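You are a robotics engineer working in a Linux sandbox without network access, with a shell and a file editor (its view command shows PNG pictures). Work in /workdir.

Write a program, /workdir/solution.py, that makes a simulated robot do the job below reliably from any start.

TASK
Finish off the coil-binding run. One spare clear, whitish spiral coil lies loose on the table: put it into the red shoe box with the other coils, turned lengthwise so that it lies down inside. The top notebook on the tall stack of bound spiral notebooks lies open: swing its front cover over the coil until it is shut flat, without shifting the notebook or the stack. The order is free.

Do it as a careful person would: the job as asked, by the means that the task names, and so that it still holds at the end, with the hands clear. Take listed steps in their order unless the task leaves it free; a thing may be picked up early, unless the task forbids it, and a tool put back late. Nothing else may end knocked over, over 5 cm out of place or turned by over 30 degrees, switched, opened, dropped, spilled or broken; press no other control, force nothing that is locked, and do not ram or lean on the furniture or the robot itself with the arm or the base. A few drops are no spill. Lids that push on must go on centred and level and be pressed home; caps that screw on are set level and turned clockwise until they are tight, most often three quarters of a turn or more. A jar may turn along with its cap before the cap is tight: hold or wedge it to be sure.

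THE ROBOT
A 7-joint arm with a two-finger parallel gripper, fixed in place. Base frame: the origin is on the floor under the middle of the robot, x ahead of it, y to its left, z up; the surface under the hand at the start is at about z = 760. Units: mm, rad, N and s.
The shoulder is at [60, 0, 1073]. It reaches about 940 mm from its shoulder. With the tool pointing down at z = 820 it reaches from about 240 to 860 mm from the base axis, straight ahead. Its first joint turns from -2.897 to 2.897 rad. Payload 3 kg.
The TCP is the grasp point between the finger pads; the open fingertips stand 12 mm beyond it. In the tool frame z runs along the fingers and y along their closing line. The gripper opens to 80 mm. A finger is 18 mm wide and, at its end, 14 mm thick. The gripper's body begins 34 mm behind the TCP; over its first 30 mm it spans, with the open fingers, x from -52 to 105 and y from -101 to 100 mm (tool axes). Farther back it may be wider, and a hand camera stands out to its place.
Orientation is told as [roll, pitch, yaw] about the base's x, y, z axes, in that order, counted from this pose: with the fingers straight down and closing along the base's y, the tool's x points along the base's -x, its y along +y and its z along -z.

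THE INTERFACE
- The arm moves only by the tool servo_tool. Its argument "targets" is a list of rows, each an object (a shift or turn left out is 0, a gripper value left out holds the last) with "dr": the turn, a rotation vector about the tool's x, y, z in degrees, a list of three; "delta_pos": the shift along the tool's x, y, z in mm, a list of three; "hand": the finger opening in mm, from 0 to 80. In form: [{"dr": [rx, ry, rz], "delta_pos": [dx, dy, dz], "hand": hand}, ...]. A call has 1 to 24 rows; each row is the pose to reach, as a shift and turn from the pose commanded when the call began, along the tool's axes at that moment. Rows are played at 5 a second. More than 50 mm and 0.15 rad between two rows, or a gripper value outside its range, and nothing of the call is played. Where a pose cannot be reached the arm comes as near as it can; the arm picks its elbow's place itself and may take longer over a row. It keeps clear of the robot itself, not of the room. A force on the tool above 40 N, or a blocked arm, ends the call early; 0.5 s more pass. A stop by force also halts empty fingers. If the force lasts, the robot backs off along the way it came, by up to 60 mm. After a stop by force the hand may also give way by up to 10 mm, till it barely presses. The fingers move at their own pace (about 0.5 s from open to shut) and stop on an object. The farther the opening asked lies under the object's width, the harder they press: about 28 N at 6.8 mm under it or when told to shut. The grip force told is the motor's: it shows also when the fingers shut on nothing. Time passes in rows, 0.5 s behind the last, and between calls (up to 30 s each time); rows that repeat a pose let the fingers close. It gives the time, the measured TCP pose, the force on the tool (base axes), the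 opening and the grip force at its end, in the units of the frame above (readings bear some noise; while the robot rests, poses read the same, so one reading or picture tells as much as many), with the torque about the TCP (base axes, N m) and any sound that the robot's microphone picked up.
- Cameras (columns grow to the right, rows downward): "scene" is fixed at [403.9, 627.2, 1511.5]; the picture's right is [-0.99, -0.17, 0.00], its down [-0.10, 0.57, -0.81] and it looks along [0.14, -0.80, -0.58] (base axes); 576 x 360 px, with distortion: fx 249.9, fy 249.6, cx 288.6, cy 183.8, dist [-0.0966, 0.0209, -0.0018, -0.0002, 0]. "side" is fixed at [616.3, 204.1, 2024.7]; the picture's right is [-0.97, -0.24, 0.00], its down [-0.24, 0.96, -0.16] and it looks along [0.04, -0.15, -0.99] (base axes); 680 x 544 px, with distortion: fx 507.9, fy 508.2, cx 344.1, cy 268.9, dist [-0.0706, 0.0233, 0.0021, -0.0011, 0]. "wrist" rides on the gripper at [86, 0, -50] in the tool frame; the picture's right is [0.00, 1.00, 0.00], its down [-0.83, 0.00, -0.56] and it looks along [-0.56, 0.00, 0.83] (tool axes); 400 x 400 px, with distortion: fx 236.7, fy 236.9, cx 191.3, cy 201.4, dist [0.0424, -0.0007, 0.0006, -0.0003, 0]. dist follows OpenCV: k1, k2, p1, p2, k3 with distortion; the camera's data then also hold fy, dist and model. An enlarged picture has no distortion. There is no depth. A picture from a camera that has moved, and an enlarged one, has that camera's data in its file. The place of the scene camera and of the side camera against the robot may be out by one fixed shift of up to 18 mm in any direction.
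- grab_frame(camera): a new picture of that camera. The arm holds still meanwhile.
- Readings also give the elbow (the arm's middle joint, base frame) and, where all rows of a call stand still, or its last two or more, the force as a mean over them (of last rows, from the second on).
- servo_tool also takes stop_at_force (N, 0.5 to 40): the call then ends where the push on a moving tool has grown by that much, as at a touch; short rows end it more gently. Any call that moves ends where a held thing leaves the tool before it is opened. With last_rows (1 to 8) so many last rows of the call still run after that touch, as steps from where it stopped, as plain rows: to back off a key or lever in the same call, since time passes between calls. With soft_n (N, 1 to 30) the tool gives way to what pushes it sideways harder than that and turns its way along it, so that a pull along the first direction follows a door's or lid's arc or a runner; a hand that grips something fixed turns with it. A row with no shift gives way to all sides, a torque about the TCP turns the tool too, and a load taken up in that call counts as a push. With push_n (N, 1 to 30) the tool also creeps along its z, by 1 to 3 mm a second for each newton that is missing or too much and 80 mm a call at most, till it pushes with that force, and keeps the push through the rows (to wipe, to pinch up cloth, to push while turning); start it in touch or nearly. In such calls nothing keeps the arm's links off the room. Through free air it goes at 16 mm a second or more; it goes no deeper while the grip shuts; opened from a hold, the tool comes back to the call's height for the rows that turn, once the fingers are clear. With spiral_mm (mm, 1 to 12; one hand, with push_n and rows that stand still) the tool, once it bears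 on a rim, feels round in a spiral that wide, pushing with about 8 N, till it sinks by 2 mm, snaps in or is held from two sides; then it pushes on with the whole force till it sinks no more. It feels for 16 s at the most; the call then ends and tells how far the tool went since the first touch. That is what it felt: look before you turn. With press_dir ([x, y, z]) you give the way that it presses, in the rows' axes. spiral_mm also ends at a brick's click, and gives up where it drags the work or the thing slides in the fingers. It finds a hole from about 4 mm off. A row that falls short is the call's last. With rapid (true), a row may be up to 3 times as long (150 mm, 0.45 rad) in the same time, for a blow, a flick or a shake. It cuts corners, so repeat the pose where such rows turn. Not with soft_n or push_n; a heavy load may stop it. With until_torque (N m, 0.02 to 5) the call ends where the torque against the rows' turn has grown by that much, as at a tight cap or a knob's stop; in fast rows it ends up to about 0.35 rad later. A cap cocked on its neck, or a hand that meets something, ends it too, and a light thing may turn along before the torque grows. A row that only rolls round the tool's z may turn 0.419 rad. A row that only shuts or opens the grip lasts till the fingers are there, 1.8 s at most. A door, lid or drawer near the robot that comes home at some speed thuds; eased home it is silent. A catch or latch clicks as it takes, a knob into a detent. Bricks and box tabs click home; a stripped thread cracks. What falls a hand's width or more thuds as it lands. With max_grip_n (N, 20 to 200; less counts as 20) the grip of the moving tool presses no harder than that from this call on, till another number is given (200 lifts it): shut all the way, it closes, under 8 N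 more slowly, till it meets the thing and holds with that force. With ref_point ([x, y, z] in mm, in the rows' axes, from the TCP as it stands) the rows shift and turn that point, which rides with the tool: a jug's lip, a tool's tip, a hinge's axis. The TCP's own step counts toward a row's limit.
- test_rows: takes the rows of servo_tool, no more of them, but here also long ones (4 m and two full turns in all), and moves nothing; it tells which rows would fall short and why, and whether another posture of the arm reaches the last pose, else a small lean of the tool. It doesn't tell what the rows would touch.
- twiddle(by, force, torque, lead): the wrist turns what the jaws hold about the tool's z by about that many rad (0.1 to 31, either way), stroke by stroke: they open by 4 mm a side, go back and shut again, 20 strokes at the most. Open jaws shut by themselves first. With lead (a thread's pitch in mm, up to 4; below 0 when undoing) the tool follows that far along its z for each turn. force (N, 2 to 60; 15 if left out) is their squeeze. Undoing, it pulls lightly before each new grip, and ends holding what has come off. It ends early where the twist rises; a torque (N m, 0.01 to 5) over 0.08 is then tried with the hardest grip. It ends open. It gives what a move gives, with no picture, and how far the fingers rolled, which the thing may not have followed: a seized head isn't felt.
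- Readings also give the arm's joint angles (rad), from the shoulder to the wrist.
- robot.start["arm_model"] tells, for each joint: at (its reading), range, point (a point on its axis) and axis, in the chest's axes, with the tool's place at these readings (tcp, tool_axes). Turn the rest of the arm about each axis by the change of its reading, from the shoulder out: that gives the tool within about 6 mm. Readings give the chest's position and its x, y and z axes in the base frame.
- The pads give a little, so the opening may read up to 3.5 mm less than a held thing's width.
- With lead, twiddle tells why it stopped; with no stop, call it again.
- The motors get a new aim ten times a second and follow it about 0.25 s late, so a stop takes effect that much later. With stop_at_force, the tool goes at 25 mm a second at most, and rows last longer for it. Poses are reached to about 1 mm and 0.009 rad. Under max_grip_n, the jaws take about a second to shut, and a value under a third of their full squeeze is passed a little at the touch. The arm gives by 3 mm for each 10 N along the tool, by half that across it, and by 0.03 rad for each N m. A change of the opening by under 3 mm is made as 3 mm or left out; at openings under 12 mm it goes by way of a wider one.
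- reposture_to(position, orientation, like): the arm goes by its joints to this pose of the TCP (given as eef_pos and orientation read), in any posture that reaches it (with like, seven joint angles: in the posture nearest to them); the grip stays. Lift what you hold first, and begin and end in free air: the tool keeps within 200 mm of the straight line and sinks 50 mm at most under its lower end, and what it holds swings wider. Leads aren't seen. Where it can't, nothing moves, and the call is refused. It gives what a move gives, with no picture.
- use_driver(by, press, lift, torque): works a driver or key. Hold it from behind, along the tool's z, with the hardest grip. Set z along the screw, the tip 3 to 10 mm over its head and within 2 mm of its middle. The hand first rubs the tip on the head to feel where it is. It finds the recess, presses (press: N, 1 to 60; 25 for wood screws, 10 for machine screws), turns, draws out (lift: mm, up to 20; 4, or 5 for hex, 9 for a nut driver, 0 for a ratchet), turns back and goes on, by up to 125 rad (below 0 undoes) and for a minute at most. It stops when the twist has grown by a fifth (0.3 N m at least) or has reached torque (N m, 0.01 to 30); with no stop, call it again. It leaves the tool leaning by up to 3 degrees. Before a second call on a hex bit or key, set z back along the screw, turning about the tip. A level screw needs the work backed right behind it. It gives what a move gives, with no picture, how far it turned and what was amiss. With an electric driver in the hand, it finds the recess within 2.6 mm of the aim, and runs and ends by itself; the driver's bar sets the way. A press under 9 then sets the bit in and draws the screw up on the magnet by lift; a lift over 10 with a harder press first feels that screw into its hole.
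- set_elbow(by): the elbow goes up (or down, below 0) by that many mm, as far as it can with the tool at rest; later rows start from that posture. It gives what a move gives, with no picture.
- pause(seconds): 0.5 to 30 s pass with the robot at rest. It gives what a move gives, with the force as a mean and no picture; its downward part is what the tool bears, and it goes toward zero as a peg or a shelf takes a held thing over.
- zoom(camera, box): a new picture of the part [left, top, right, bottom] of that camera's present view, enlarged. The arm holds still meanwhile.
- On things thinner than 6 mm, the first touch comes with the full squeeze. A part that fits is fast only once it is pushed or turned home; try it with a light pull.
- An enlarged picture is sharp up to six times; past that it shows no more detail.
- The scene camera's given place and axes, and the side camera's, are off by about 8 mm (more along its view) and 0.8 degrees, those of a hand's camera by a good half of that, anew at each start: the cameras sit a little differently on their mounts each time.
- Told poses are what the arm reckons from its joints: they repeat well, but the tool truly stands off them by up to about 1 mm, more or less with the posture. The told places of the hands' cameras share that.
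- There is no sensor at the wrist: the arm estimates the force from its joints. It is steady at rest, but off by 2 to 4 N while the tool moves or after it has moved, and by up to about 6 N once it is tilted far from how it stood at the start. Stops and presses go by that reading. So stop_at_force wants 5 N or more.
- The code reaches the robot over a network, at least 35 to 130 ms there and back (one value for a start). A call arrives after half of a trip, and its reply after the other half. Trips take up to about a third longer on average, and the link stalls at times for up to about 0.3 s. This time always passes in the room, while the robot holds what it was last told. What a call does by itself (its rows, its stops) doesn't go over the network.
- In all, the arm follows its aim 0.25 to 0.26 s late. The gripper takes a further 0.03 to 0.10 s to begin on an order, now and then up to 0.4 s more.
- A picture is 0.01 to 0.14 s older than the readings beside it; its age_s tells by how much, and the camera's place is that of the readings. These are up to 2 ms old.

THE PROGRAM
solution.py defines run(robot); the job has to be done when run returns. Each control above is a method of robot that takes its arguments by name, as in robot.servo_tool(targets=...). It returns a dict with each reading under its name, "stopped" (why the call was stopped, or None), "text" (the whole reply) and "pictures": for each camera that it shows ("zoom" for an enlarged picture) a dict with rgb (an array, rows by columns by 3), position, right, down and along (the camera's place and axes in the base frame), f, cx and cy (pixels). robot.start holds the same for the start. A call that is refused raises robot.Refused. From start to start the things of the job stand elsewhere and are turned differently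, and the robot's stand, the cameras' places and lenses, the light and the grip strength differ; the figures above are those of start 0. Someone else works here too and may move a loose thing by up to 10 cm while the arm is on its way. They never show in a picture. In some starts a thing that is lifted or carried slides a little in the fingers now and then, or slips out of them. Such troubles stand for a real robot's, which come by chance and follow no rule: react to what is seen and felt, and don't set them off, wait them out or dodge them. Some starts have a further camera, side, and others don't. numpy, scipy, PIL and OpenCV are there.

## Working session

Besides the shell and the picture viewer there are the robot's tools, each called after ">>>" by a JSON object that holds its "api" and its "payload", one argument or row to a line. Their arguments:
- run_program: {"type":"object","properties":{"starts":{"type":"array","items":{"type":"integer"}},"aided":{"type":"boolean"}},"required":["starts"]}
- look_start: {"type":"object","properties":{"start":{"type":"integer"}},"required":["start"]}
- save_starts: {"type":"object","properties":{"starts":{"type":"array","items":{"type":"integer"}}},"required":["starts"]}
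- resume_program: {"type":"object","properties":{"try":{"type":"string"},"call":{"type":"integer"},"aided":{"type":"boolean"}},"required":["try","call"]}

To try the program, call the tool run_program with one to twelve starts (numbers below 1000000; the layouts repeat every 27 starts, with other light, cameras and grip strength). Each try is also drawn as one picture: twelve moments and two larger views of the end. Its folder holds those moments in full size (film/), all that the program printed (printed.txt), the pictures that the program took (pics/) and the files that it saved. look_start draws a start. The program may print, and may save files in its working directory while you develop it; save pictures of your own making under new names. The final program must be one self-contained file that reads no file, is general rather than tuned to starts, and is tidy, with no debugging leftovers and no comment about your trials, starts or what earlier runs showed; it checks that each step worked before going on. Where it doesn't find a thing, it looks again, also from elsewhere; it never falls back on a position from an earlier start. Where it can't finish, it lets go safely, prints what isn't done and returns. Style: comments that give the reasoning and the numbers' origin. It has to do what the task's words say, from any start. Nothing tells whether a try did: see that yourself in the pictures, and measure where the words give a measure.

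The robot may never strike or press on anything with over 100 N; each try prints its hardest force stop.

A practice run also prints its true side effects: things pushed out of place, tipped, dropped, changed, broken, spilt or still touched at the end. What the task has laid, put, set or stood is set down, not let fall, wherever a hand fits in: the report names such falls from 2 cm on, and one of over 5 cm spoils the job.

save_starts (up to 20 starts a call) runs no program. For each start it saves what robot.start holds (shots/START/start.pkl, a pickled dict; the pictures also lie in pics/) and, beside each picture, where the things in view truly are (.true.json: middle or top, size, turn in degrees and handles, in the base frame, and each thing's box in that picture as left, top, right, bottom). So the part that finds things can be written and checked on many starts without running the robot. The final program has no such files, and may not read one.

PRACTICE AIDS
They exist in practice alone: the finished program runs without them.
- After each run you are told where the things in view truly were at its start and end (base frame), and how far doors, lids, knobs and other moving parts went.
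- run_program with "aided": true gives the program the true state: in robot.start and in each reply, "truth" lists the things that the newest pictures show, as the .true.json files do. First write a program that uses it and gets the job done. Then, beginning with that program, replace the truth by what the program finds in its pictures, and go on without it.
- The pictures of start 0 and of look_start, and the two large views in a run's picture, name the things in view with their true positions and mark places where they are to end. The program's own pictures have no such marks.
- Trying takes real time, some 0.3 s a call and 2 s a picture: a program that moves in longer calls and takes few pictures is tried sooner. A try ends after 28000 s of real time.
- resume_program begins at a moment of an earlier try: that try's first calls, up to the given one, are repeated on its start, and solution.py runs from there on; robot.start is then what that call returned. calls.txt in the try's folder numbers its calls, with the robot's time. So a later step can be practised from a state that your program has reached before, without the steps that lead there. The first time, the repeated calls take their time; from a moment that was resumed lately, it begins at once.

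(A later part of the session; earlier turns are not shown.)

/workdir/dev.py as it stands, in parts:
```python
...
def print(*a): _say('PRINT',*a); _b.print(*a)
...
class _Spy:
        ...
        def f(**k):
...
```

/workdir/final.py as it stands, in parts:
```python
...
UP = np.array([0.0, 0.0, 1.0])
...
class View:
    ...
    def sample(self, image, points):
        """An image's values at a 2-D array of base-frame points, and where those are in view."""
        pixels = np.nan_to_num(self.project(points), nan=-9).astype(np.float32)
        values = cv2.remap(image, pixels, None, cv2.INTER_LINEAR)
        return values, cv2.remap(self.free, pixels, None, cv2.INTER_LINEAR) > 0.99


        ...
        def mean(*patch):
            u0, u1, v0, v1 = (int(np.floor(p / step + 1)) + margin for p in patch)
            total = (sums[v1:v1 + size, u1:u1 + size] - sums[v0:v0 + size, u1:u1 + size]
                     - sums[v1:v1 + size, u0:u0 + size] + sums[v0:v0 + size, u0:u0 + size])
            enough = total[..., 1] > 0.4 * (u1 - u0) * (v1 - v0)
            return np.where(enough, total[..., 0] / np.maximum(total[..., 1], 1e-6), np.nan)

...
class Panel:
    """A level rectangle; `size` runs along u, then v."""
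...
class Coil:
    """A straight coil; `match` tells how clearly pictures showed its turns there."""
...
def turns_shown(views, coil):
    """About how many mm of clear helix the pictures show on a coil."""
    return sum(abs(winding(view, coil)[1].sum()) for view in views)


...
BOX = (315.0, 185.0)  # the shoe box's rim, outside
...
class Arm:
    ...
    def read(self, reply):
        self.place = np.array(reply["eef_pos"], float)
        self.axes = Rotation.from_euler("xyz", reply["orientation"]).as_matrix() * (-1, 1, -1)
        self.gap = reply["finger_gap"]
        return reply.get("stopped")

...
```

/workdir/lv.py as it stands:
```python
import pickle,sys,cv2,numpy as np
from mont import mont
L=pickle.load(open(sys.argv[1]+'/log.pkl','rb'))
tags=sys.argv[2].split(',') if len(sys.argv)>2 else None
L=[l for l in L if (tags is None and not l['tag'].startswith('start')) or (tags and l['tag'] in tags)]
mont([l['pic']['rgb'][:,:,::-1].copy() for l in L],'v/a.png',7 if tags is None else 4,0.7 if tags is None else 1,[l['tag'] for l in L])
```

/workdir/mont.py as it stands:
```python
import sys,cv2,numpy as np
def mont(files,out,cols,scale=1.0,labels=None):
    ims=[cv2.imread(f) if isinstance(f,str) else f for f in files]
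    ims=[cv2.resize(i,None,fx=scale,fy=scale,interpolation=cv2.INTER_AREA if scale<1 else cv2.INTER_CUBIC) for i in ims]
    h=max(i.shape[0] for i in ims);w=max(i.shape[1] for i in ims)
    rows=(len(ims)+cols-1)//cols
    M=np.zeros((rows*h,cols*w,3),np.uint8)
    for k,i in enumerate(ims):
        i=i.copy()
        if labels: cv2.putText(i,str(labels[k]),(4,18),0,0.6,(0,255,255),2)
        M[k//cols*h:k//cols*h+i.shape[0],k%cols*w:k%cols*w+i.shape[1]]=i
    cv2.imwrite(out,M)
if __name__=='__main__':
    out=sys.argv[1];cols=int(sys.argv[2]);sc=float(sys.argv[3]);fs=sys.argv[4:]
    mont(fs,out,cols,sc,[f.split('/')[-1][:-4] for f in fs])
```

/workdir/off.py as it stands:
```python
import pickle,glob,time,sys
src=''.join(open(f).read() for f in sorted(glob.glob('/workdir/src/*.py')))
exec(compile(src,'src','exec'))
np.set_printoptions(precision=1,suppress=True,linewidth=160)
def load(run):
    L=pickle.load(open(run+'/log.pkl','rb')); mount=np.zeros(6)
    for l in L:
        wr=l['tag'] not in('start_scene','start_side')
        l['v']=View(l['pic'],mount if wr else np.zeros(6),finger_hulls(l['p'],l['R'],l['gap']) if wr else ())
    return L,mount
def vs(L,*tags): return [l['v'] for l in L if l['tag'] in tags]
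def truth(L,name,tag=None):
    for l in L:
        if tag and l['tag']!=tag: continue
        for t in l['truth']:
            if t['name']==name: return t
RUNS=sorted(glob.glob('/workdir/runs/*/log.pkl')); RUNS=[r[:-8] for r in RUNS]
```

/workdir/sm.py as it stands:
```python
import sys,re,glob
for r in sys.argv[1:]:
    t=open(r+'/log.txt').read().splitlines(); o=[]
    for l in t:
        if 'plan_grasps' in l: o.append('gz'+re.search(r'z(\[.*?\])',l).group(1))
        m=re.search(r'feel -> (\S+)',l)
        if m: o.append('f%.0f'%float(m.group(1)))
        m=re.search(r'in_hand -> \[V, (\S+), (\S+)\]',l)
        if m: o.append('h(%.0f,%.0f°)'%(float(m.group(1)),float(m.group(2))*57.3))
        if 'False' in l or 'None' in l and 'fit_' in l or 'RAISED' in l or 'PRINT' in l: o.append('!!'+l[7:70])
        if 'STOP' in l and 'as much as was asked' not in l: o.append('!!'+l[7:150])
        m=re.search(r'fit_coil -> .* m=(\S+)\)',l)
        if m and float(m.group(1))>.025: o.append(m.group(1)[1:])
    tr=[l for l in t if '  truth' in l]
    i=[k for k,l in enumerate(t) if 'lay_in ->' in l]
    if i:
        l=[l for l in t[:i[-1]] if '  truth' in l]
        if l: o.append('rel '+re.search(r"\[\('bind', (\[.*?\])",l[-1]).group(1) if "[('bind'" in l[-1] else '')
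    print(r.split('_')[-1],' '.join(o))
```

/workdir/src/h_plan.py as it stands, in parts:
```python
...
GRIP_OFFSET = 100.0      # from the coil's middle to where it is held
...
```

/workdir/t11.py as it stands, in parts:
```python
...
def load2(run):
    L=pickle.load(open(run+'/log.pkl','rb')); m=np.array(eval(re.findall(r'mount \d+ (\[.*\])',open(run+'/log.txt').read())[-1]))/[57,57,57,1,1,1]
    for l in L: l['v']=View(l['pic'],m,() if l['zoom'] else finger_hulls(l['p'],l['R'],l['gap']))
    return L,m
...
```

>>> {"api": "run_program", "payload": {
  "starts": [45,47,48,49,50,51,52,53,39,32]
}}

```text
start 45: the program ran to its end; ended at 117 s after 75 calls; force stops 0; side effects: none; picture: runs/013_start45/film.png
truly, at the start (base frame, mm): binding coil middle [635.0, 288.0, 775.0], turned -1.0 degrees; shoe box middle [457.0, -200.0, 816.0], turned -36.0 degrees; notebook cover middle [853.0, 108.0, 1012.0], turned to 180.0 degrees (shut 0.0, open 180.0)
truly, at the end (base frame, mm): binding coil middle [417.0, -173.0, 778.0], turned -37.0 degrees; shoe box middle [457.0, -200.0, 816.0], turned -36.0 degrees; notebook cover middle [849.0, -118.0, 1028.0], turned to -0.0 degrees (shut 0.0, open 180.0); spiral notebook middle [849.0, -101.0, 1020.0], turned -91.0 degrees; spiral notebook middle [847.0, -135.0, 1003.0], turned 89.0 degrees; spiral notebook middle [847.0, -97.0, 986.0], turned -91.0 degrees; spiral notebook middle [845.0, -128.0, 969.0], turned 89.0 degrees; spiral notebook middle [844.0, -93.0, 952.0], turned -91.0 degrees; spiral notebook middle [842.0, -130.0, 936.0], turned 89.0 degrees; spiral notebook middle [842.0, -93.0, 919.0], turned -91.0 degrees; spiral notebook middle [840.0, -126.0, 902.0], turned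 89.0 degrees; spiral notebook middle [839.0, -90.0, 885.0], turned -91.0 degrees; binding coil middle [472.0, -207.0, 778.0], turned -36.0 degrees; binding coil middle [504.0, -238.0, 778.0], turned -36.0 degrees; binding coil middle [439.0, -191.0, 778.0], turned -36.0 degrees; spiral notebook middle [837.0, -123.0, 869.0], turned 89.0 degrees
truly, parts that move: notebook cover turns from 0 (shut) to 180 (open) degrees: 180 at the start, -0 to 180 on the way, -0 at the end; punch lever turns from 0 (shut) to 62 (open) degrees: -0 at the start, -0 to -0 on the way, -0 at the end

start 47: the program ran to its end; ended at 124 s after 75 calls; force stops 0; side effects: none; picture: runs/013_start47/film.png
truly, at the start (base frame, mm): binding coil middle [635.0, 288.0, 775.0], turned -1.0 degrees; shoe box middle [499.0, -192.0, 816.0], turned -147.0 degrees; notebook cover middle [853.0, 108.0, 1012.0], turned to 180.0 degrees (shut 0.0, open 180.0)
truly, at the end (base frame, mm): binding coil middle [532.0, -165.0, 778.0], turned -145.0 degrees; shoe box middle [499.0, -192.0, 816.0], turned -146.0 degrees; notebook cover middle [849.0, -118.0, 1028.0], turned to -0.0 degrees (shut 0.0, open 180.0); spiral notebook middle [849.0, -101.0, 1020.0], turned -91.0 degrees; spiral notebook middle [847.0, -135.0, 1003.0], turned 89.0 degrees; spiral notebook middle [847.0, -97.0, 986.0], turned -91.0 degrees; spiral notebook middle [845.0, -128.0, 969.0], turned 89.0 degrees; spiral notebook middle [844.0, -93.0, 952.0], turned -91.0 degrees; spiral notebook middle [842.0, -130.0, 936.0], turned 89.0 degrees; spiral notebook middle [842.0, -93.0, 919.0], turned -91.0 degrees; spiral notebook middle [840.0, -126.0, 902.0], turned 89.0 degrees; spiral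 notebook middle [839.0, -90.0, 885.0], turned -91.0 degrees; spiral notebook middle [837.0, -123.0, 869.0], turned 89.0 degrees; binding coil middle [559.0, -157.0, 778.0], turned -146.0 degrees; binding coil middle [513.0, -178.0, 778.0], turned -146.0 degrees; spiral notebook middle [837.0, -89.0, 852.0], turned -91.0 degrees
truly, parts that move: notebook cover turns from 0 (shut) to 180 (open) degrees: 180 at the start, -0 to 180 on the way, -0 at the end; punch lever turns from 0 (shut) to 62 (open) degrees: -0 at the start, -0 to -0 on the way, -0 at the end

start 48: the program ran to its end; ended at 118 s after 75 calls; force stops 0; side effects: none; picture: runs/013_start48/film.png
truly, at the start (base frame, mm): binding coil middle [635.0, 338.0, 775.0], turned -1.0 degrees; shoe box middle [373.0, -145.0, 816.0], turned -114.0 degrees; notebook cover middle [853.0, 158.0, 1012.0], turned to 180.0 degrees (shut 0.0, open 180.0)
truly, at the end (base frame, mm): binding coil middle [393.0, -102.0, 778.0], turned -114.0 degrees; shoe box middle [373.0, -145.0, 816.0], turned -114.0 degrees; notebook cover middle [849.0, -68.0, 1028.0], turned to -0.0 degrees (shut 0.0, open 180.0); binding coil middle [400.0, -88.0, 778.0], turned -115.0 degrees; binding coil middle [379.0, -127.0, 778.0], turned -114.0 degrees; spiral notebook middle [849.0, -50.0, 1020.0], turned -91.0 degrees; spiral notebook middle [847.0, -85.0, 1003.0], turned 89.0 degrees; binding coil middle [369.0, -162.0, 778.0], turned -114.0 degrees; spiral notebook middle [847.0, -47.0, 986.0], turned -91.0 degrees
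truly, parts that move: notebook cover turns from 0 (shut) to 180 (open) degrees: 180 at the start, -0 to 180 on the way, -0 at the end; punch lever turns from 0 (shut) to 62 (open) degrees: -0 at the start, -0 to -0 on the way, -0 at the end

start 49: the program ran to its end; ended at 117 s after 75 calls; force stops 0; side effects: none; picture: runs/013_start49/film.png
truly, at the start (base frame, mm): binding coil middle [635.0, 288.0, 775.0], turned -1.0 degrees; shoe box middle [363.0, -174.0, 816.0], turned -142.0 degrees; notebook cover middle [853.0, 108.0, 1012.0], turned to 180.0 degrees (shut 0.0, open 180.0)
truly, at the end (base frame, mm): binding coil middle [329.0, -200.0, 778.0], turned -144.0 degrees; shoe box middle [363.0, -174.0, 816.0], turned -142.0 degrees; notebook cover middle [849.0, -118.0, 1028.0], turned to -0.0 degrees (shut 0.0, open 180.0); binding coil middle [419.0, -133.0, 778.0], turned -142.0 degrees; binding coil middle [387.0, -151.0, 778.0], turned -142.0 degrees; spiral notebook middle [849.0, -100.0, 1020.0], turned -91.0 degrees; binding coil middle [346.0, -189.0, 778.0], turned -142.0 degrees; spiral notebook middle [847.0, -135.0, 1003.0], turned 89.0 degrees; spiral notebook middle [847.0, -97.0, 986.0], turned -91.0 degrees
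truly, parts that move: notebook cover turns from 0 (shut) to 180 (open) degrees: 180 at the start, -0 to 180 on the way, -0 at the end; punch lever turns from 0 (shut) to 62 (open) degrees: -0 at the start, -0 to -0 on the way, -0 at the end; chad drawer slides from 0 (shut) to 120 (open) mm: 0 at the start, 0 to 0 on the way, 0 at the end

start 50: the program ran to its end; ended at 116 s after 75 calls; force stops 0; side effects: none; picture: runs/013_start50/film.png
truly, at the start (base frame, mm): binding coil middle [635.0, 388.0, 775.0], turned -1.0 degrees; shoe box middle [473.0, -156.0, 816.0], turned -114.0 degrees; notebook cover middle [853.0, 208.0, 1012.0], turned to 180.0 degrees (shut 0.0, open 180.0)
truly, at the end (base frame, mm): binding coil middle [486.0, -117.0, 778.0], turned -113.0 degrees; shoe box middle [473.0, -156.0, 816.0], turned -113.0 degrees; notebook cover middle [849.0, -18.0, 1028.0], turned to -0.0 degrees (shut 0.0, open 180.0); spiral notebook middle [847.0, -35.0, 1003.0], turned 89.0 degrees; spiral notebook middle [849.0, -1.0, 1020.0], turned -91.0 degrees; spiral notebook middle [847.0, 3.0, 986.0], turned -91.0 degrees; spiral notebook middle [845.0, -28.0, 969.0], turned 89.0 degrees; spiral notebook middle [844.0, 7.0, 952.0], turned -91.0 degrees; spiral notebook middle [842.0, -30.0, 936.0], turned 89.0 degrees; spiral notebook middle [842.0, 7.0, 919.0], turned -91.0 degrees; spiral notebook middle [840.0, -26.0, 902.0], turned 89.0 degrees; binding coil middle [504.0, -94.0, 778.0], turned -113.0 degrees; binding coil middle [478.0, -137.0, 778.0], turned -113.0 degrees; spiral notebook middle [839.0, 10.0, 885.0], turned -91.0 degrees; binding coil middle [469.0, -173.0, 778.0], turned -113.0 degrees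; spiral notebook middle [837.0, -23.0, 869.0], turned 89.0 degrees
truly, parts that move: notebook cover turns from 0 (shut) to 180 (open) degrees: 180 at the start, -0 to 180 on the way, -0 at the end; punch lever turns from 0 (shut) to 62 (open) degrees: -0 at the start, -0 to -0 on the way, -0 at the end

start 51: the program ran to its end; ended at 113 s after 75 calls; force stops 0; side effects: none; picture: runs/013_start51/film.png
truly, at the start (base frame, mm): binding coil middle [635.0, 338.0, 775.0], turned -1.0 degrees; shoe box middle [437.0, -22.0, 816.0], turned -94.0 degrees; notebook cover middle [853.0, 158.0, 1012.0], turned to 180.0 degrees (shut 0.0, open 180.0)
truly, at the end (base frame, mm): binding coil middle [437.0, 26.0, 778.0], turned -91.0 degrees; shoe box middle [437.0, -22.0, 816.0], turned -94.0 degrees; notebook cover middle [849.0, -68.0, 1028.0], turned to -0.0 degrees (shut 0.0, open 180.0); spiral notebook middle [849.0, -50.0, 1020.0], turned -91.0 degrees; binding coil middle [447.0, 48.0, 778.0], turned -95.0 degrees; binding coil middle [437.0, 3.0, 778.0], turned -89.0 degrees; spiral notebook middle [847.0, -47.0, 986.0], turned -91.0 degrees; binding coil middle [439.0, -39.0, 778.0], turned -94.0 degrees; spiral notebook middle [847.0, -85.0, 1003.0], turned 89.0 degrees; spiral notebook middle [844.0, -43.0, 952.0], turned -91.0 degrees
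truly, parts that move: notebook cover turns from 0 (shut) to 180 (open) degrees: 180 at the start, -0 to 180 on the way, -0 at the end

start 52: the program ran to its end; ended at 121 s after 75 calls; force stops 0; side effects: none; picture: runs/013_start52/film.png
truly, at the start (base frame, mm): binding coil middle [635.0, 388.0, 775.0], turned -1.0 degrees; shoe box middle [442.0, -143.0, 816.0], turned -63.0 degrees; notebook cover middle [853.0, 208.0, 1012.0], turned to 180.0 degrees (shut 0.0, open 180.0)
truly, at the end (base frame, mm): binding coil middle [420.0, -104.0, 778.0], turned -63.0 degrees; shoe box middle [442.0, -143.0, 816.0], turned -63.0 degrees; notebook cover middle [849.0, -18.0, 1028.0], turned to -0.0 degrees (shut 0.0, open 180.0); spiral notebook middle [849.0, 0.0, 1020.0], turned -91.0 degrees; spiral notebook middle [847.0, -35.0, 1003.0], turned 89.0 degrees; spiral notebook middle [847.0, 3.0, 986.0], turned -91.0 degrees; spiral notebook middle [845.0, -28.0, 969.0], turned 89.0 degrees; spiral notebook middle [844.0, 7.0, 952.0], turned -91.0 degrees; spiral notebook middle [842.0, -29.0, 936.0], turned 89.0 degrees; spiral notebook middle [842.0, 7.0, 919.0], turned -91.0 degrees; binding coil middle [412.0, -86.0, 778.0], turned -66.0 degrees; binding coil middle [434.0, -139.0, 778.0], turned -69.0 degrees; binding coil middle [455.0, -163.0, 778.0], turned -63.0 degrees; spiral notebook middle [840.0, -26.0, 902.0], turned 89.0 degrees; binding coil middle [466.0, -198.0, 778.0], turned -63.0 degrees
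truly, parts that move: notebook cover turns from 0 (shut) to 180 (open) degrees: 180 at the start, -0 to 180 on the way, -0 at the end; punch lever turns from 0 (shut) to 62 (open) degrees: -0 at the start, -0 to -0 on the way, -0 at the end

start 53: the program ran to its end; ended at 122 s after 75 calls; force stops 0; side effects: none; picture: runs/013_start53/film.png
truly, at the start (base frame, mm): binding coil middle [635.0, 288.0, 775.0], turned -1.0 degrees; shoe box middle [451.0, -248.0, 816.0], turned -99.0 degrees; notebook cover middle [853.0, 108.0, 1012.0], turned to 180.0 degrees (shut 0.0, open 180.0)
truly, at the end (base frame, mm): binding coil middle [458.0, -204.0, 778.0], turned -99.0 degrees; shoe box middle [451.0, -248.0, 816.0], turned -99.0 degrees; notebook cover middle [849.0, -118.0, 1028.0], turned to -0.0 degrees (shut 0.0, open 180.0); spiral notebook middle [847.0, -135.0, 1003.0], turned 89.0 degrees; spiral notebook middle [849.0, -100.0, 1020.0], turned -91.0 degrees; spiral notebook middle [845.0, -128.0, 969.0], turned 89.0 degrees; spiral notebook middle [847.0, -97.0, 986.0], turned -91.0 degrees; spiral notebook middle [842.0, -129.0, 936.0], turned 89.0 degrees; spiral notebook middle [844.0, -93.0, 952.0], turned -91.0 degrees; spiral notebook middle [842.0, -93.0, 919.0], turned -91.0 degrees; spiral notebook middle [840.0, -126.0, 902.0], turned 89.0 degrees; binding coil middle [461.0, -186.0, 778.0], turned -100.0 degrees; binding coil middle [449.0, -240.0, 778.0], turned -104.0 degrees; binding coil middle [450.0, -279.0, 778.0], turned -99.0 degrees; spiral notebook middle [839.0, -90.0, 885.0], turned -91.0 degrees; spiral notebook middle [837.0, -123.0, 869.0], turned 89.0 degrees
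truly, parts that move: notebook cover turns from 0 (shut) to 180 (open) degrees: 180 at the start, -0 to 180 on the way, -0 at the end; punch lever turns from 0 (shut) to 62 (open) degrees: -0 at the start, -0 to -0 on the way, -0 at the end

start 39: the program ran to its end; ended at 119 s after 75 calls; force stops 0; side effects: none; picture: runs/013_start39/film.png
truly, at the start (base frame, mm): binding coil middle [688.0, -281.0, 775.0], turned -46.0 degrees; shoe box middle [326.0, -431.0, 816.0], turned -77.0 degrees; notebook cover middle [715.0, -562.0, 1012.0], turned to 180.0 degrees (shut 0.0, open 180.0)
truly, at the end (base frame, mm): binding coil middle [313.0, -385.0, 778.0], turned -77.0 degrees; shoe box middle [326.0, -431.0, 816.0], turned -77.0 degrees; notebook cover middle [552.0, -718.0, 1028.0], turned to -0.0 degrees (shut 0.0, open 180.0); spiral notebook middle [565.0, -706.0, 1020.0], turned -136.0 degrees; spiral notebook middle [566.0, -703.0, 986.0], turned -136.0 degrees; spiral notebook middle [539.0, -730.0, 1003.0], turned 44.0 degrees; spiral notebook middle [567.0, -698.0, 952.0], turned -136.0 degrees; spiral notebook middle [542.0, -723.0, 969.0], turned 44.0 degrees; spiral notebook middle [565.0, -696.0, 919.0], turned -136.0 degrees; spiral notebook middle [540.0, -722.0, 936.0], turned 44.0 degrees; binding coil middle [333.0, -446.0, 778.0], turned -77.0 degrees; binding coil middle [318.0, -407.0, 778.0], turned -76.0 degrees; spiral notebook middle [565.0, -692.0, 885.0], turned -136.0 degrees; binding coil middle [337.0, -489.0, 778.0], turned -77.0 degrees; spiral notebook middle [541.0, -718.0, 902.0], turned 44.0 degrees; binding coil middle [310.0, -369.0, 778.0], turned -78.0 degrees
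truly, parts that move: notebook cover turns from 0 (shut) to 180 (open) degrees: 180 at the start, -0 to 180 on the way, -0 at the end

start 32: the program ran to its end; ended at 117 s after 75 calls; force stops 0; side effects: none; picture: runs/013_start32/film.png
truly, at the start (base frame, mm): binding coil middle [688.0, -210.0, 775.0], turned -46.0 degrees; shoe box middle [265.0, -394.0, 816.0], turned -76.0 degrees; notebook cover middle [715.0, -491.0, 1012.0], turned to 180.0 degrees (shut 0.0, open 180.0)
truly, at the end (base frame, mm): binding coil middle [250.0, -352.0, 779.0], turned -74.0 degrees; shoe box middle [265.0, -394.0, 816.0], turned -76.0 degrees; notebook cover middle [552.0, -648.0, 1028.0], turned to -0.0 degrees (shut 0.0, open 180.0); spiral notebook middle [565.0, -636.0, 1020.0], turned -136.0 degrees; spiral notebook middle [539.0, -659.0, 1003.0], turned 44.0 degrees; spiral notebook middle [566.0, -632.0, 986.0], turned -136.0 degrees; spiral notebook middle [542.0, -653.0, 969.0], turned 44.0 degrees; spiral notebook middle [567.0, -627.0, 952.0], turned -136.0 degrees; spiral notebook middle [540.0, -652.0, 936.0], turned 44.0 degrees; spiral notebook middle [565.0, -626.0, 919.0], turned -136.0 degrees; spiral notebook middle [541.0, -648.0, 902.0], turned 44.0 degrees; binding coil middle [274.0, -416.0, 778.0], turned -76.0 degrees; spiral notebook middle [565.0, -621.0, 885.0], turned -136.0 degrees; binding coil middle [258.0, -390.0, 778.0], turned -81.0 degrees; binding coil middle [277.0, -452.0, 778.0], turned -76.0 degrees; binding coil middle [254.0, -330.0, 778.0], turned -78.0 degrees
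truly, parts that move: notebook cover turns from 0 (shut) to 180 (open) degrees: 180 at the start, -0 to 180 on the way, -0 at the end
```

```bash
cd /workdir && cp final.py good1.py && python3 sm.py runs/013_*; for r in runs/012_* runs/013_*; do grep plan_grasps $r/log.txt | cut -c26-48 | tr '\n' ' '; done; echo; cat runs/013_start45/printed.txt; ls runs/013_start45; head -5 runs/013_start45/calls.txt | cut -c1-200
```

```text
start32 f1 .20 .26 .32 gz[0.04, -0.27, -0.96] .40 .36 f1 .30 f8 h(9,7°) h(7,10°) f11 h(8,8°) .16
start39 f1 .30 .33 .36 gz[0.04, -0.27, -0.96] .40 .34 f1 .29 f8 h(8,9°) h(8,9°) f11 h(7,7°) .23
start45 f1 .23 .30 .34 gz[0.22, -0.16, -0.96] .40 .32 f1 .30 f8 h(9,13°) h(7,13°) f10 h(6,8°) .20
start47 f1 .17 .27 .32 gz[0.22, -0.16, -0.96] .40 .33 f1 .34 f7 h(28,46°) h(18,47°) f12 h(21,46°) .24
start48 f1 .15 .29 .06 .34 gz[0.22, -0.16, -0.96] .39 .33 f1 .31 f7 h(9,7°) h(8,9°) f10 h(8,7°) .26
start49 f1 .27 .34 .36 gz[0.22, -0.16, -0.96] .40 .32 f1 .26 f7 h(8,10°) h(7,11°) f10 h(8,9°) .32
start50 f1 .24 .36 .07 .37 gz[0.22, -0.16, -0.96] .40 .34 f1 .25 f8 h(12,7°) h(9,9°) f10 h(9,9°) .33
start51 f1 .10 .25 .32 gz[0.22, -0.16, -0.96] .41 .32 f0 .31 f8 h(7,10°) h(7,14°) f10 h(6,7°) .20
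start52 f1 .20 .34 .36 gz[0.22, -0.16, -0.96] .38 .34 f2 .25 f8 h(9,6°) h(9,7°) f11 h(17,22°) .26
start53 f1 .31 .37 .36 gz[0.22, -0.16, -0.96] .37 .32 f1 .24 f8 h(6,9°) h(6,10°) f10 h(5,6°) .26
637.3 389.5 774.4], R(x 635.2 339.4 774.1], R(x 637.8 491.6 774.8], R(x 637.  440.9 773.9], R(x 637.9 338.3 773.2], R(x 637.2 439.5 773.2], R(x 636.9 440.5 773.7], R(x 636.8 437.5 772.4], R(x 635.  389.  772.9], R(x 633.8 441.5 773.5], R(x 638.2 488.5 774.2], R(x 636.9 390.5 773.8], R(x  760.8 -140.4  773.6],   763.3 -209.4  774.1],  636.2 390.5 773.4], R(x 637.9 389.5 774.6], R(x 636.4 440.5 773.1], R(x 636.8 389.5 774.8], R(x 635.7 489.7 773.8], R(x 636.9 437.6 774. ], R(x 636.1 489.7 773.7], R(x 637.7 388.5 774.1], R(x 
calls.txt
film
film.png
log.pkl
log.txt
pics
printed.txt
solution.py
1 2.2 s servo_tool
2 2.3 s grab_frame
3 4.5 s servo_tool
4 4.5 s grab_frame
5 6.8 s servo_tool
```

```bash
cd /workdir && python3 lv.py runs/013_start47 in_hand,still_there,lies_in_box
```

```text
(no output)
```

View /workdir/v/a.png

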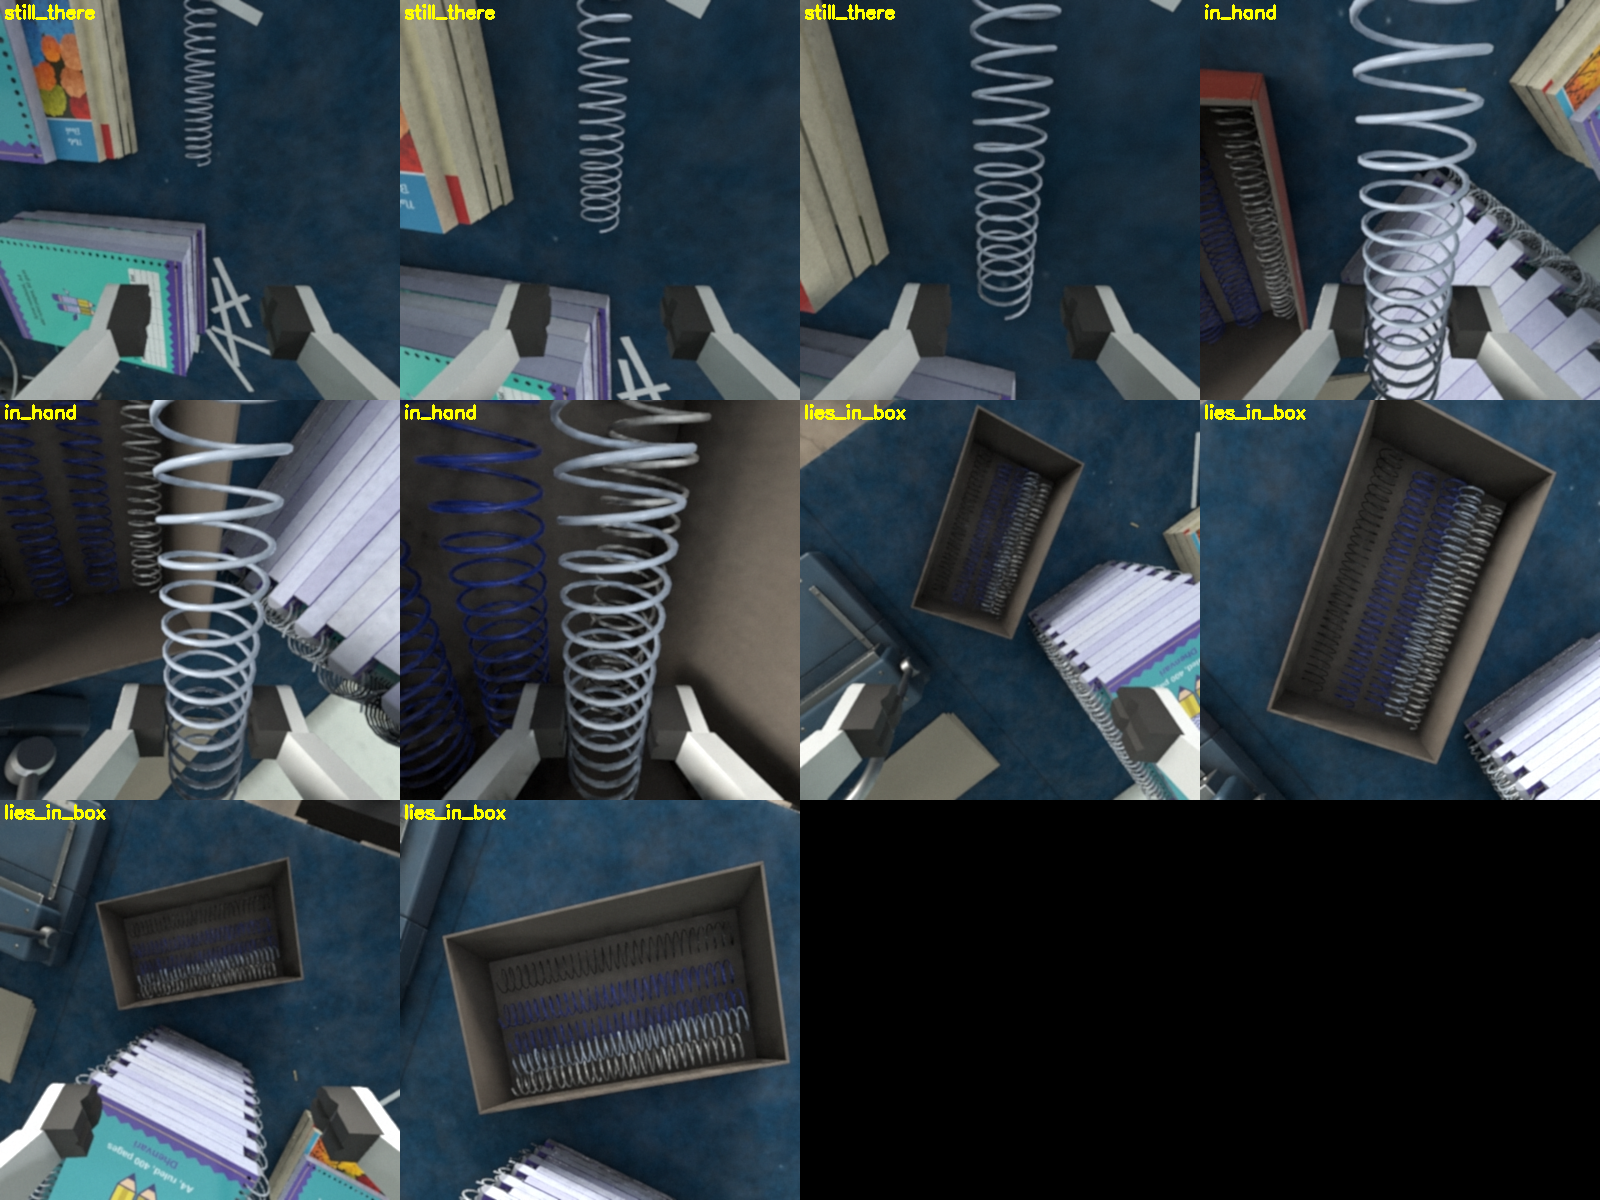

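```bash
cd /workdir && cat > t12.py <<'EOF'
from t11 import *
def held(place,axes,depth,slope,aside=0,skew=0):
    d=axes@(np.cos(slope),skew,np.sin(slope))
    return Coil(place+axes@(0,aside,depth)+GRIP_OFFSET*d,d)
def fit_held(l):
    v=l['v']; f=lambda h:-turns_shown([v],held(l['p'],l['R'],*h))
    G=list(itertools.product((4,10,16),np.arange(-0.35,1.2,0.035),(-3,3),(0,)))
    sc=np.array([f(g) for g in G]); s=np.array(G[sc.argmin()],float)
    r=optimize.minimize(f,s,method='Nelder-Mead',options=dict(initial_simplex=s+np.r_[[0*s],np.diag([3,.02,2,.02])],xatol=.1,fatol=.05))
    far=np.abs(np.array(G)[:,1]-r.x[1])>.25
    return '(%.0f %.0f° %.1f %.1f | %.0f g%.0f o%.0f)'%(r.x[0],r.x[1]*57.3,r.x[2],r.x[3]*57.3,-r.fun,-sc.min(),-sc[far].min())
def pale(views,box):
    u,v=np.meshgrid(np.arange(-140,141,1.),np.arange(-86,87,1.))
    P=box.middle+u[...,None]*box.u+v[...,None]*box.v-UP*94
    o=[]
    for w in views:
        im=np.log(cv2.GaussianBlur(w.rgb[...,1].astype(np.float32),(0,0),.6)+12)
        th=cv2.morphologyEx(im,cv2.MORPH_TOPHAT,np.ones((25,25)))
        val,seen=w.sample(im,P); val=val[seen]
        o.append(np.maximum(val-np.median(val)-.25,0).mean())
    return np.array(o)
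for r in sorted(glob.glob('runs/01[23]_*')):
    L,m=load2(r); t0=time.time()
    H=[fit_held(l) for l in L if l['tag']=='in_hand']
    a=re.findall(r'fit_box -> Panel\(\[(.*?)\] (.*?)°',open(r+'/log.txt').read())[-1]; box=Panel([float(x) for x in a[0].split()],np.radians(float(a[1])),BOX)
    b=pale([l['v'] for l in L if l['tag']=='measure_box'],box); c=pale([l['v'] for l in L if l['tag']=='lies_in_box' and not l['zoom']],box)
    print(r[-2:],*H,'pale %.3f %.3f x%.2f'%(b.mean(),c.mean(),c.mean()/b.mean()))
print(time.time()-t0)
EOF
python3 t12.py
```

```text
27 (11 10° 2.8 -0.2 | 24 g23 o10) (9 11° 0.6 1.7 | 26 g19 o13) (10 7° 0.9 1.1 | 34 g19 o11) pale 0.017 0.019 x1.07
28 (15 9° 2.3 -0.5 | 27 g23 o12) (15 9° 0.9 0.8 | 36 g24 o12) (16 6° 1.0 0.4 | 35 g20 o12) pale 0.021 0.030 x1.43
29 (12 10° 0.4 0.7 | 34 g19 o14) (11 9° 0.5 1.0 | 36 g20 o12) (11 6° 0.8 0.8 | 39 g19 o13) pale 0.012 0.009 x0.75
33 (11 9° 1.6 0.8 | 27 g18 o10) (10 9° 1.5 0.4 | 36 g24 o12) (10 7° 1.6 0.4 | 35 g27 o12) pale 0.016 0.019 x1.24
35 (11 10° -0.1 0.3 | 37 g17 o11) (11 9° -0.6 0.4 | 40 g17 o11) (15 6° -0.7 0.1 | 33 g14 o11) pale 0.023 0.033 x1.43
36 (17 7° 3.3 -1.5 | 19 g15 o12) (10 12° 1.9 0.3 | 22 g20 o13) (11 7° 1.4 1.2 | 27 g15 o11) pale 0.020 0.037 x1.85
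38 (11 9° 1.1 0.4 | 37 g24 o13) (11 11° 1.4 0.3 | 25 g18 o11) (12 7° 1.1 1.5 | 33 g18 o13) pale 0.015 0.027 x1.80
40 (12 9° -0.3 -0.0 | 32 g16 o12) (13 10° 0.5 0.1 | 27 g15 o11) (17 26° 4.7 -0.1 | 16 g14 o13) pale 0.033 0.054 x1.62
41 (16 7° -0.3 0.8 | 25 g15 o12) (12 10° -0.2 0.6 | 28 g15 o10) (12 7° -0.9 1.1 | 33 g12 o11) pale 0.017 0.026 x1.53
42 (11 10° -1.6 1.0 | 30 g18 o11) (12 15° -1.7 1.4 | 33 g19 o11) (11 6° -1.1 0.6 | 35 g16 o9) pale 0.022 0.030 x1.32
43 (17 8° 2.6 0.1 | 27 g24 o12) (15 10° 2.8 0.5 | 34 g33 o13) (15 6° 2.4 0.8 | 33 g25 o11) pale 0.014 0.029 x2.15
44 (10 12° 1.0 0.7 | 28 g19 o12) (11 10° 1.7 0.2 | 35 g23 o12) (11 8° 1.3 1.6 | 29 g18 o12) pale 0.022 0.036 x1.62
32 (9 7° 0.1 0.0 | 31 g16 o14) (7 9° -0.1 -0.1 | 39 g14 o11) (8 8° 0.3 -0.3 | 34 g13 o12) pale 0.021 0.035 x1.71
39 (8 9° 1.2 0.0 | 32 g20 o12) (8 9° 1.3 0.3 | 34 g20 o13) (19 19° 1.9 0.2 | 19 g14 o12) pale 0.023 0.029 x1.26
45 (8 13° 1.8 0.6 | 35 g29 o13) (8 13° 2.0 0.9 | 41 g30 o14) (18 29° 2.6 1.5 | 18 g16 o16) pale 0.022 0.035 x1.63
47 (10 8° 2.1 0.8 | 21 g19 o10) (6 11° 1.3 1.9 | 25 g16 o13) (7 9° 2.5 0.5 | 27 g14 o10) pale 0.015 0.024 x1.64
48 (6 12° 2.0 -0.2 | 25 g18 o12) (8 9° 0.5 0.3 | 32 g15 o10) (8 8° 0.9 0.2 | 30 g13 o12) pale 0.047 0.080 x1.71
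49 (7 8° -2.4 0.7 | 29 g17 o11) (7 9° -2.0 0.4 | 29 g14 o10) (7 8° -1.9 0.1 | 33 g16 o14) pale 0.016 0.021 x1.32
50 (7 10° 1.7 0.2 | 23 g15 o8) (8 8° 1.1 0.5 | 32 g15 o10) (8 8° 1.0 0.3 | 32 g17 o11) pale 0.028 0.048 x1.71
51 (7 10° -0.4 0.2 | 27 g14 o10) (6 14° -0.3 -0.9 | 27 g17 o11) (6 7° 0.1 -0.1 | 33 g12 o11) pale 0.013 0.021 x1.62
52 (10 8° 1.3 0.4 | 26 g20 o9) (8 9° 3.1 -1.2 | 29 g22 o14) (12 26° 2.0 -0.4 | 15 g14 o12) pale 0.010 0.025 x2.44
53 (6 9° -0.7 0.4 | 29 g12 o10) (6 10° -0.9 1.3 | 21 g10 o9) (18 68° 3.5 -0.5 | 14 g12 o10) pale 0.010 0.026 x2.58
0.6924543380737305
```

```bash
cd /workdir && ls && cat mk.sh && wc -l src/*.py && cat src/a_head.py src/b_geom.py src/c_view.py
```

```text
dev.py
devaid.py
devlib.py
e1.py
e2.py
e3.py
e4.py
e5.py
e6.py
final.py
good1.py
lg.sh
lv.py
mk.sh
mont.py
mounts.pkl
off.py
pics
quiet.py
runs
shots
sm.py
solution.py
src
start0
t1.py
t10.py
t11.py
t12.py
t2.py
t3.py
t4.py
t5.py
t6.py
t7.py
t8.py
t9.py
tab.py
v
cd /workdir; cat src/*.py > final.py; if [ "$1" = final ]; then cp final.py solution.py; else cat final.py dev.py > solution.py; fi; python3 -c "import solution"
   12 src/a_head.py
   40 src/b_geom.py
  112 src/c_view.py
  131 src/d_find.py
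   58 src/e1_book.py
  107 src/e2_coil.py
   36 src/e3_box.py
  102 src/g_arm.py
   92 src/h_plan.py
  262 src/i_job.py
  952 total
"""Shut the open notebook on the tall stack, then lay the loose coil in the shoe box.

Everything is measured with the wrist camera. Lengths are in mm, in the base frame.
"""
import collections
import itertools

import cv2
import numpy as np
from scipy import ndimage, optimize
from scipy.spatial.transform import Rotation

UP = np.array([0.0, 0.0, 1.0])
SHOULDER = np.array([60.0, 0.0, 1073.0])


def unit(v):
    v = np.asarray(v, float)
    return v / np.linalg.norm(v)


def turn(axis, angle):
    return Rotation.from_rotvec(unit(axis) * angle).as_matrix()


def heading(angle):
    return np.array([np.cos(angle), np.sin(angle), 0.0])


def angle_of(v):
    return np.arctan2(v[1], v[0])


def bearing(p):
    return angle_of(p - SHOULDER)


def wrap(angle):
    return (angle + np.pi) % (2 * np.pi) - np.pi


def at_height(p, z):
    return np.array([p[0], p[1], z])


def tool_axes(z, y):
    """Tool axes (as columns) with the fingers along z, closing as nearly along y as can be."""
    z = unit(z)
    y = unit(y - z * (y @ z))
    return np.column_stack([np.cross(y, z), y, z])


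class View:
    """One picture with its camera. `mount` is the camera's true turn and shift against the
    told ones, in its own axes; all wrist pictures of a run share it."""

    def __init__(self, picture, mount, hidden=()):
        self.rgb = np.ascontiguousarray(picture["rgb"])
        self.told_axes = np.column_stack([picture[k] for k in ("right", "down", "along")])
        self.told_place = np.array(picture["position"], float)
        self.focal = np.array([picture["f"], picture.get("fy", picture["f"])], float)
        self.centre = np.array([picture["cx"], picture["cy"]], float)
        self.dist = np.array(picture.get("dist", np.zeros(5)), float)
        self.mount = mount
        self.log_red = np.log(self.rgb[..., 0].astype(np.float32) + 12)
        self.free = np.ones(self.rgb.shape[:2], np.float32)
        for corners in hidden:
            pixels = self.project(corners)
            outline = cv2.convexHull(np.nan_to_num(pixels[~np.isnan(pixels[:, 0])]).astype(np.int32))
            if outline is not None:
                cv2.fillConvexPoly(self.free, outline, 0)

    def pose(self, mount=None):
        mount = self.mount if mount is None else mount
        return (self.told_place + self.told_axes @ mount[3:],
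                self.told_axes @ Rotation.from_rotvec(mount[:3]).as_matrix())

    def project(self, points):
        """Pixels of base-frame points; NaN for those behind or far beside the camera."""
        place, axes = self.pose()
        local = (points - place) @ axes
        depth = np.where(local[..., 2] > 10, local[..., 2], np.nan)
        x, y = local[..., 0] / depth, local[..., 1] / depth
        r2 = x * x + y * y
        r2 = np.where(r2 < 4, r2, np.nan)
        k1, k2, p1, p2, k3 = self.dist
        gain = 1 + r2 * (k1 + r2 * (k2 + r2 * k3))
        bent = np.stack([x * gain + 2 * p1 * x * y + p2 * (r2 + 2 * x * x),
                         y * gain + 2 * p2 * x * y + p1 * (r2 + 2 * y * y)], -1)
        return bent * self.focal + self.centre

    def sights(self, pixels):
        """Unit lines of sight of pixels, in the camera's axes."""
        plain = ((pixels - self.centre) / self.focal).reshape(-1, 1, 2)
        flat = cv2.undistortPoints(plain, np.eye(3), self.dist)[:, 0]
        lines = np.column_stack([flat, np.ones(len(flat))])
        return lines / np.linalg.norm(lines, axis=1, keepdims=True)

    def sample(self, image, points):
        """An image's values at a 2-D array of base-frame points, and where those are in view."""
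        pixels = np.nan_to_num(self.project(points), nan=-9).astype(np.float32)
        values = cv2.remap(image, pixels, None, cv2.INTER_LINEAR)
        return values, cv2.remap(self.free, pixels, None, cv2.INTER_LINEAR) > 0.99


def finger_hulls(place, axes, gap):
    """Corners of two hulls that hold the fingers with 3 mm to spare."""
    hulls = []
    for side in (-1, 1):
        corners = [(x, side * (gap / 2 + y), z) for x in (-13, 13)
                   for y, z in ((-3, 15), (17, 15), (-3, -12), (34, -36), (8, -36))]
        hulls.append(place + np.array(corners) @ axes.T)
    return hulls


def landmarks(view):
    """Lines of sight and descriptors of a picture's distinct spots."""
    grey = cv2.createCLAHE(2.0, (4, 4)).apply(cv2.cvtColor(view.rgb, cv2.COLOR_RGB2GRAY))
    free = cv2.erode(view.free, np.ones((9, 9))).astype(np.uint8)
    finder = cv2.SIFT_create(1200, contrastThreshold=0.015, enable_precise_upscale=True)
    spots, descriptors = finder.detectAndCompute(grey, free)
    if len(spots) < 2:
        return np.zeros((0, 3)), np.zeros((0, 128), np.float32)
    descriptors = np.sqrt(descriptors / descriptors.sum(1, keepdims=True))
    return view.sights(np.array([s.pt for s in spots])), descriptors


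def calibrate(views, mount):
    """Refine the camera's mount in place, so that the lines of sight of spots seen in two
    pictures meet."""
    marks = [landmarks(v) for v in views]
    index, sight = [], []
    for i, j in itertools.combinations(range(len(views)), 2):
        if np.linalg.norm(views[i].told_place - views[j].told_place) < 60 or not len(marks[j][0]):
            continue
        for best, second in cv2.BFMatcher().knnMatch(marks[i][1], marks[j][1], k=2):
            if best.distance < 0.8 * second.distance:
                index.append((i, j))
                sight.append((marks[i][0][best.queryIdx], marks[j][0][best.trainIdx]))
    if len(index) < 50:
        return
    index, sight = np.array(index), np.array(sight)

    def meet(trial):
        poses = [v.pose(trial) for v in views]
        places = np.array([p[0] for p in poses])[index]
        lines = np.einsum("nkij,nkj->nki", np.array([p[1] for p in poses])[index], sight)
        a, b, base = lines[:, 0], lines[:, 1], places[:, 1] - places[:, 0]
        normal = np.cross(a, b)
        reach = np.sum(np.cross(base, b) * normal, 1) / np.sum(normal * normal, 1)
        spread = np.hypot(np.linalg.norm(np.cross(base, a), axis=1),
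                          np.linalg.norm(np.cross(base, b), axis=1))
        miss = np.sum(base * normal, 1) / spread * views[0].focal[0]  # in pixels
        return miss, reach

    likely = np.repeat([0.008, 4.5], 3)  # the mount's stated error, rad and mm
    for gate, noise in ((8, 1.5), (2.5, 0.5), (1.2, 0.3)):
        miss, reach = meet(mount)
        good = (np.abs(miss) < gate) & (reach > 150) & (reach < 1500)
        fit = optimize.least_squares(
            lambda m: np.r_[meet(m * likely)[0][good] / noise, 2 * m], mount / likely, loss="soft_l1")
        mount[:] = fit.x * likely
```

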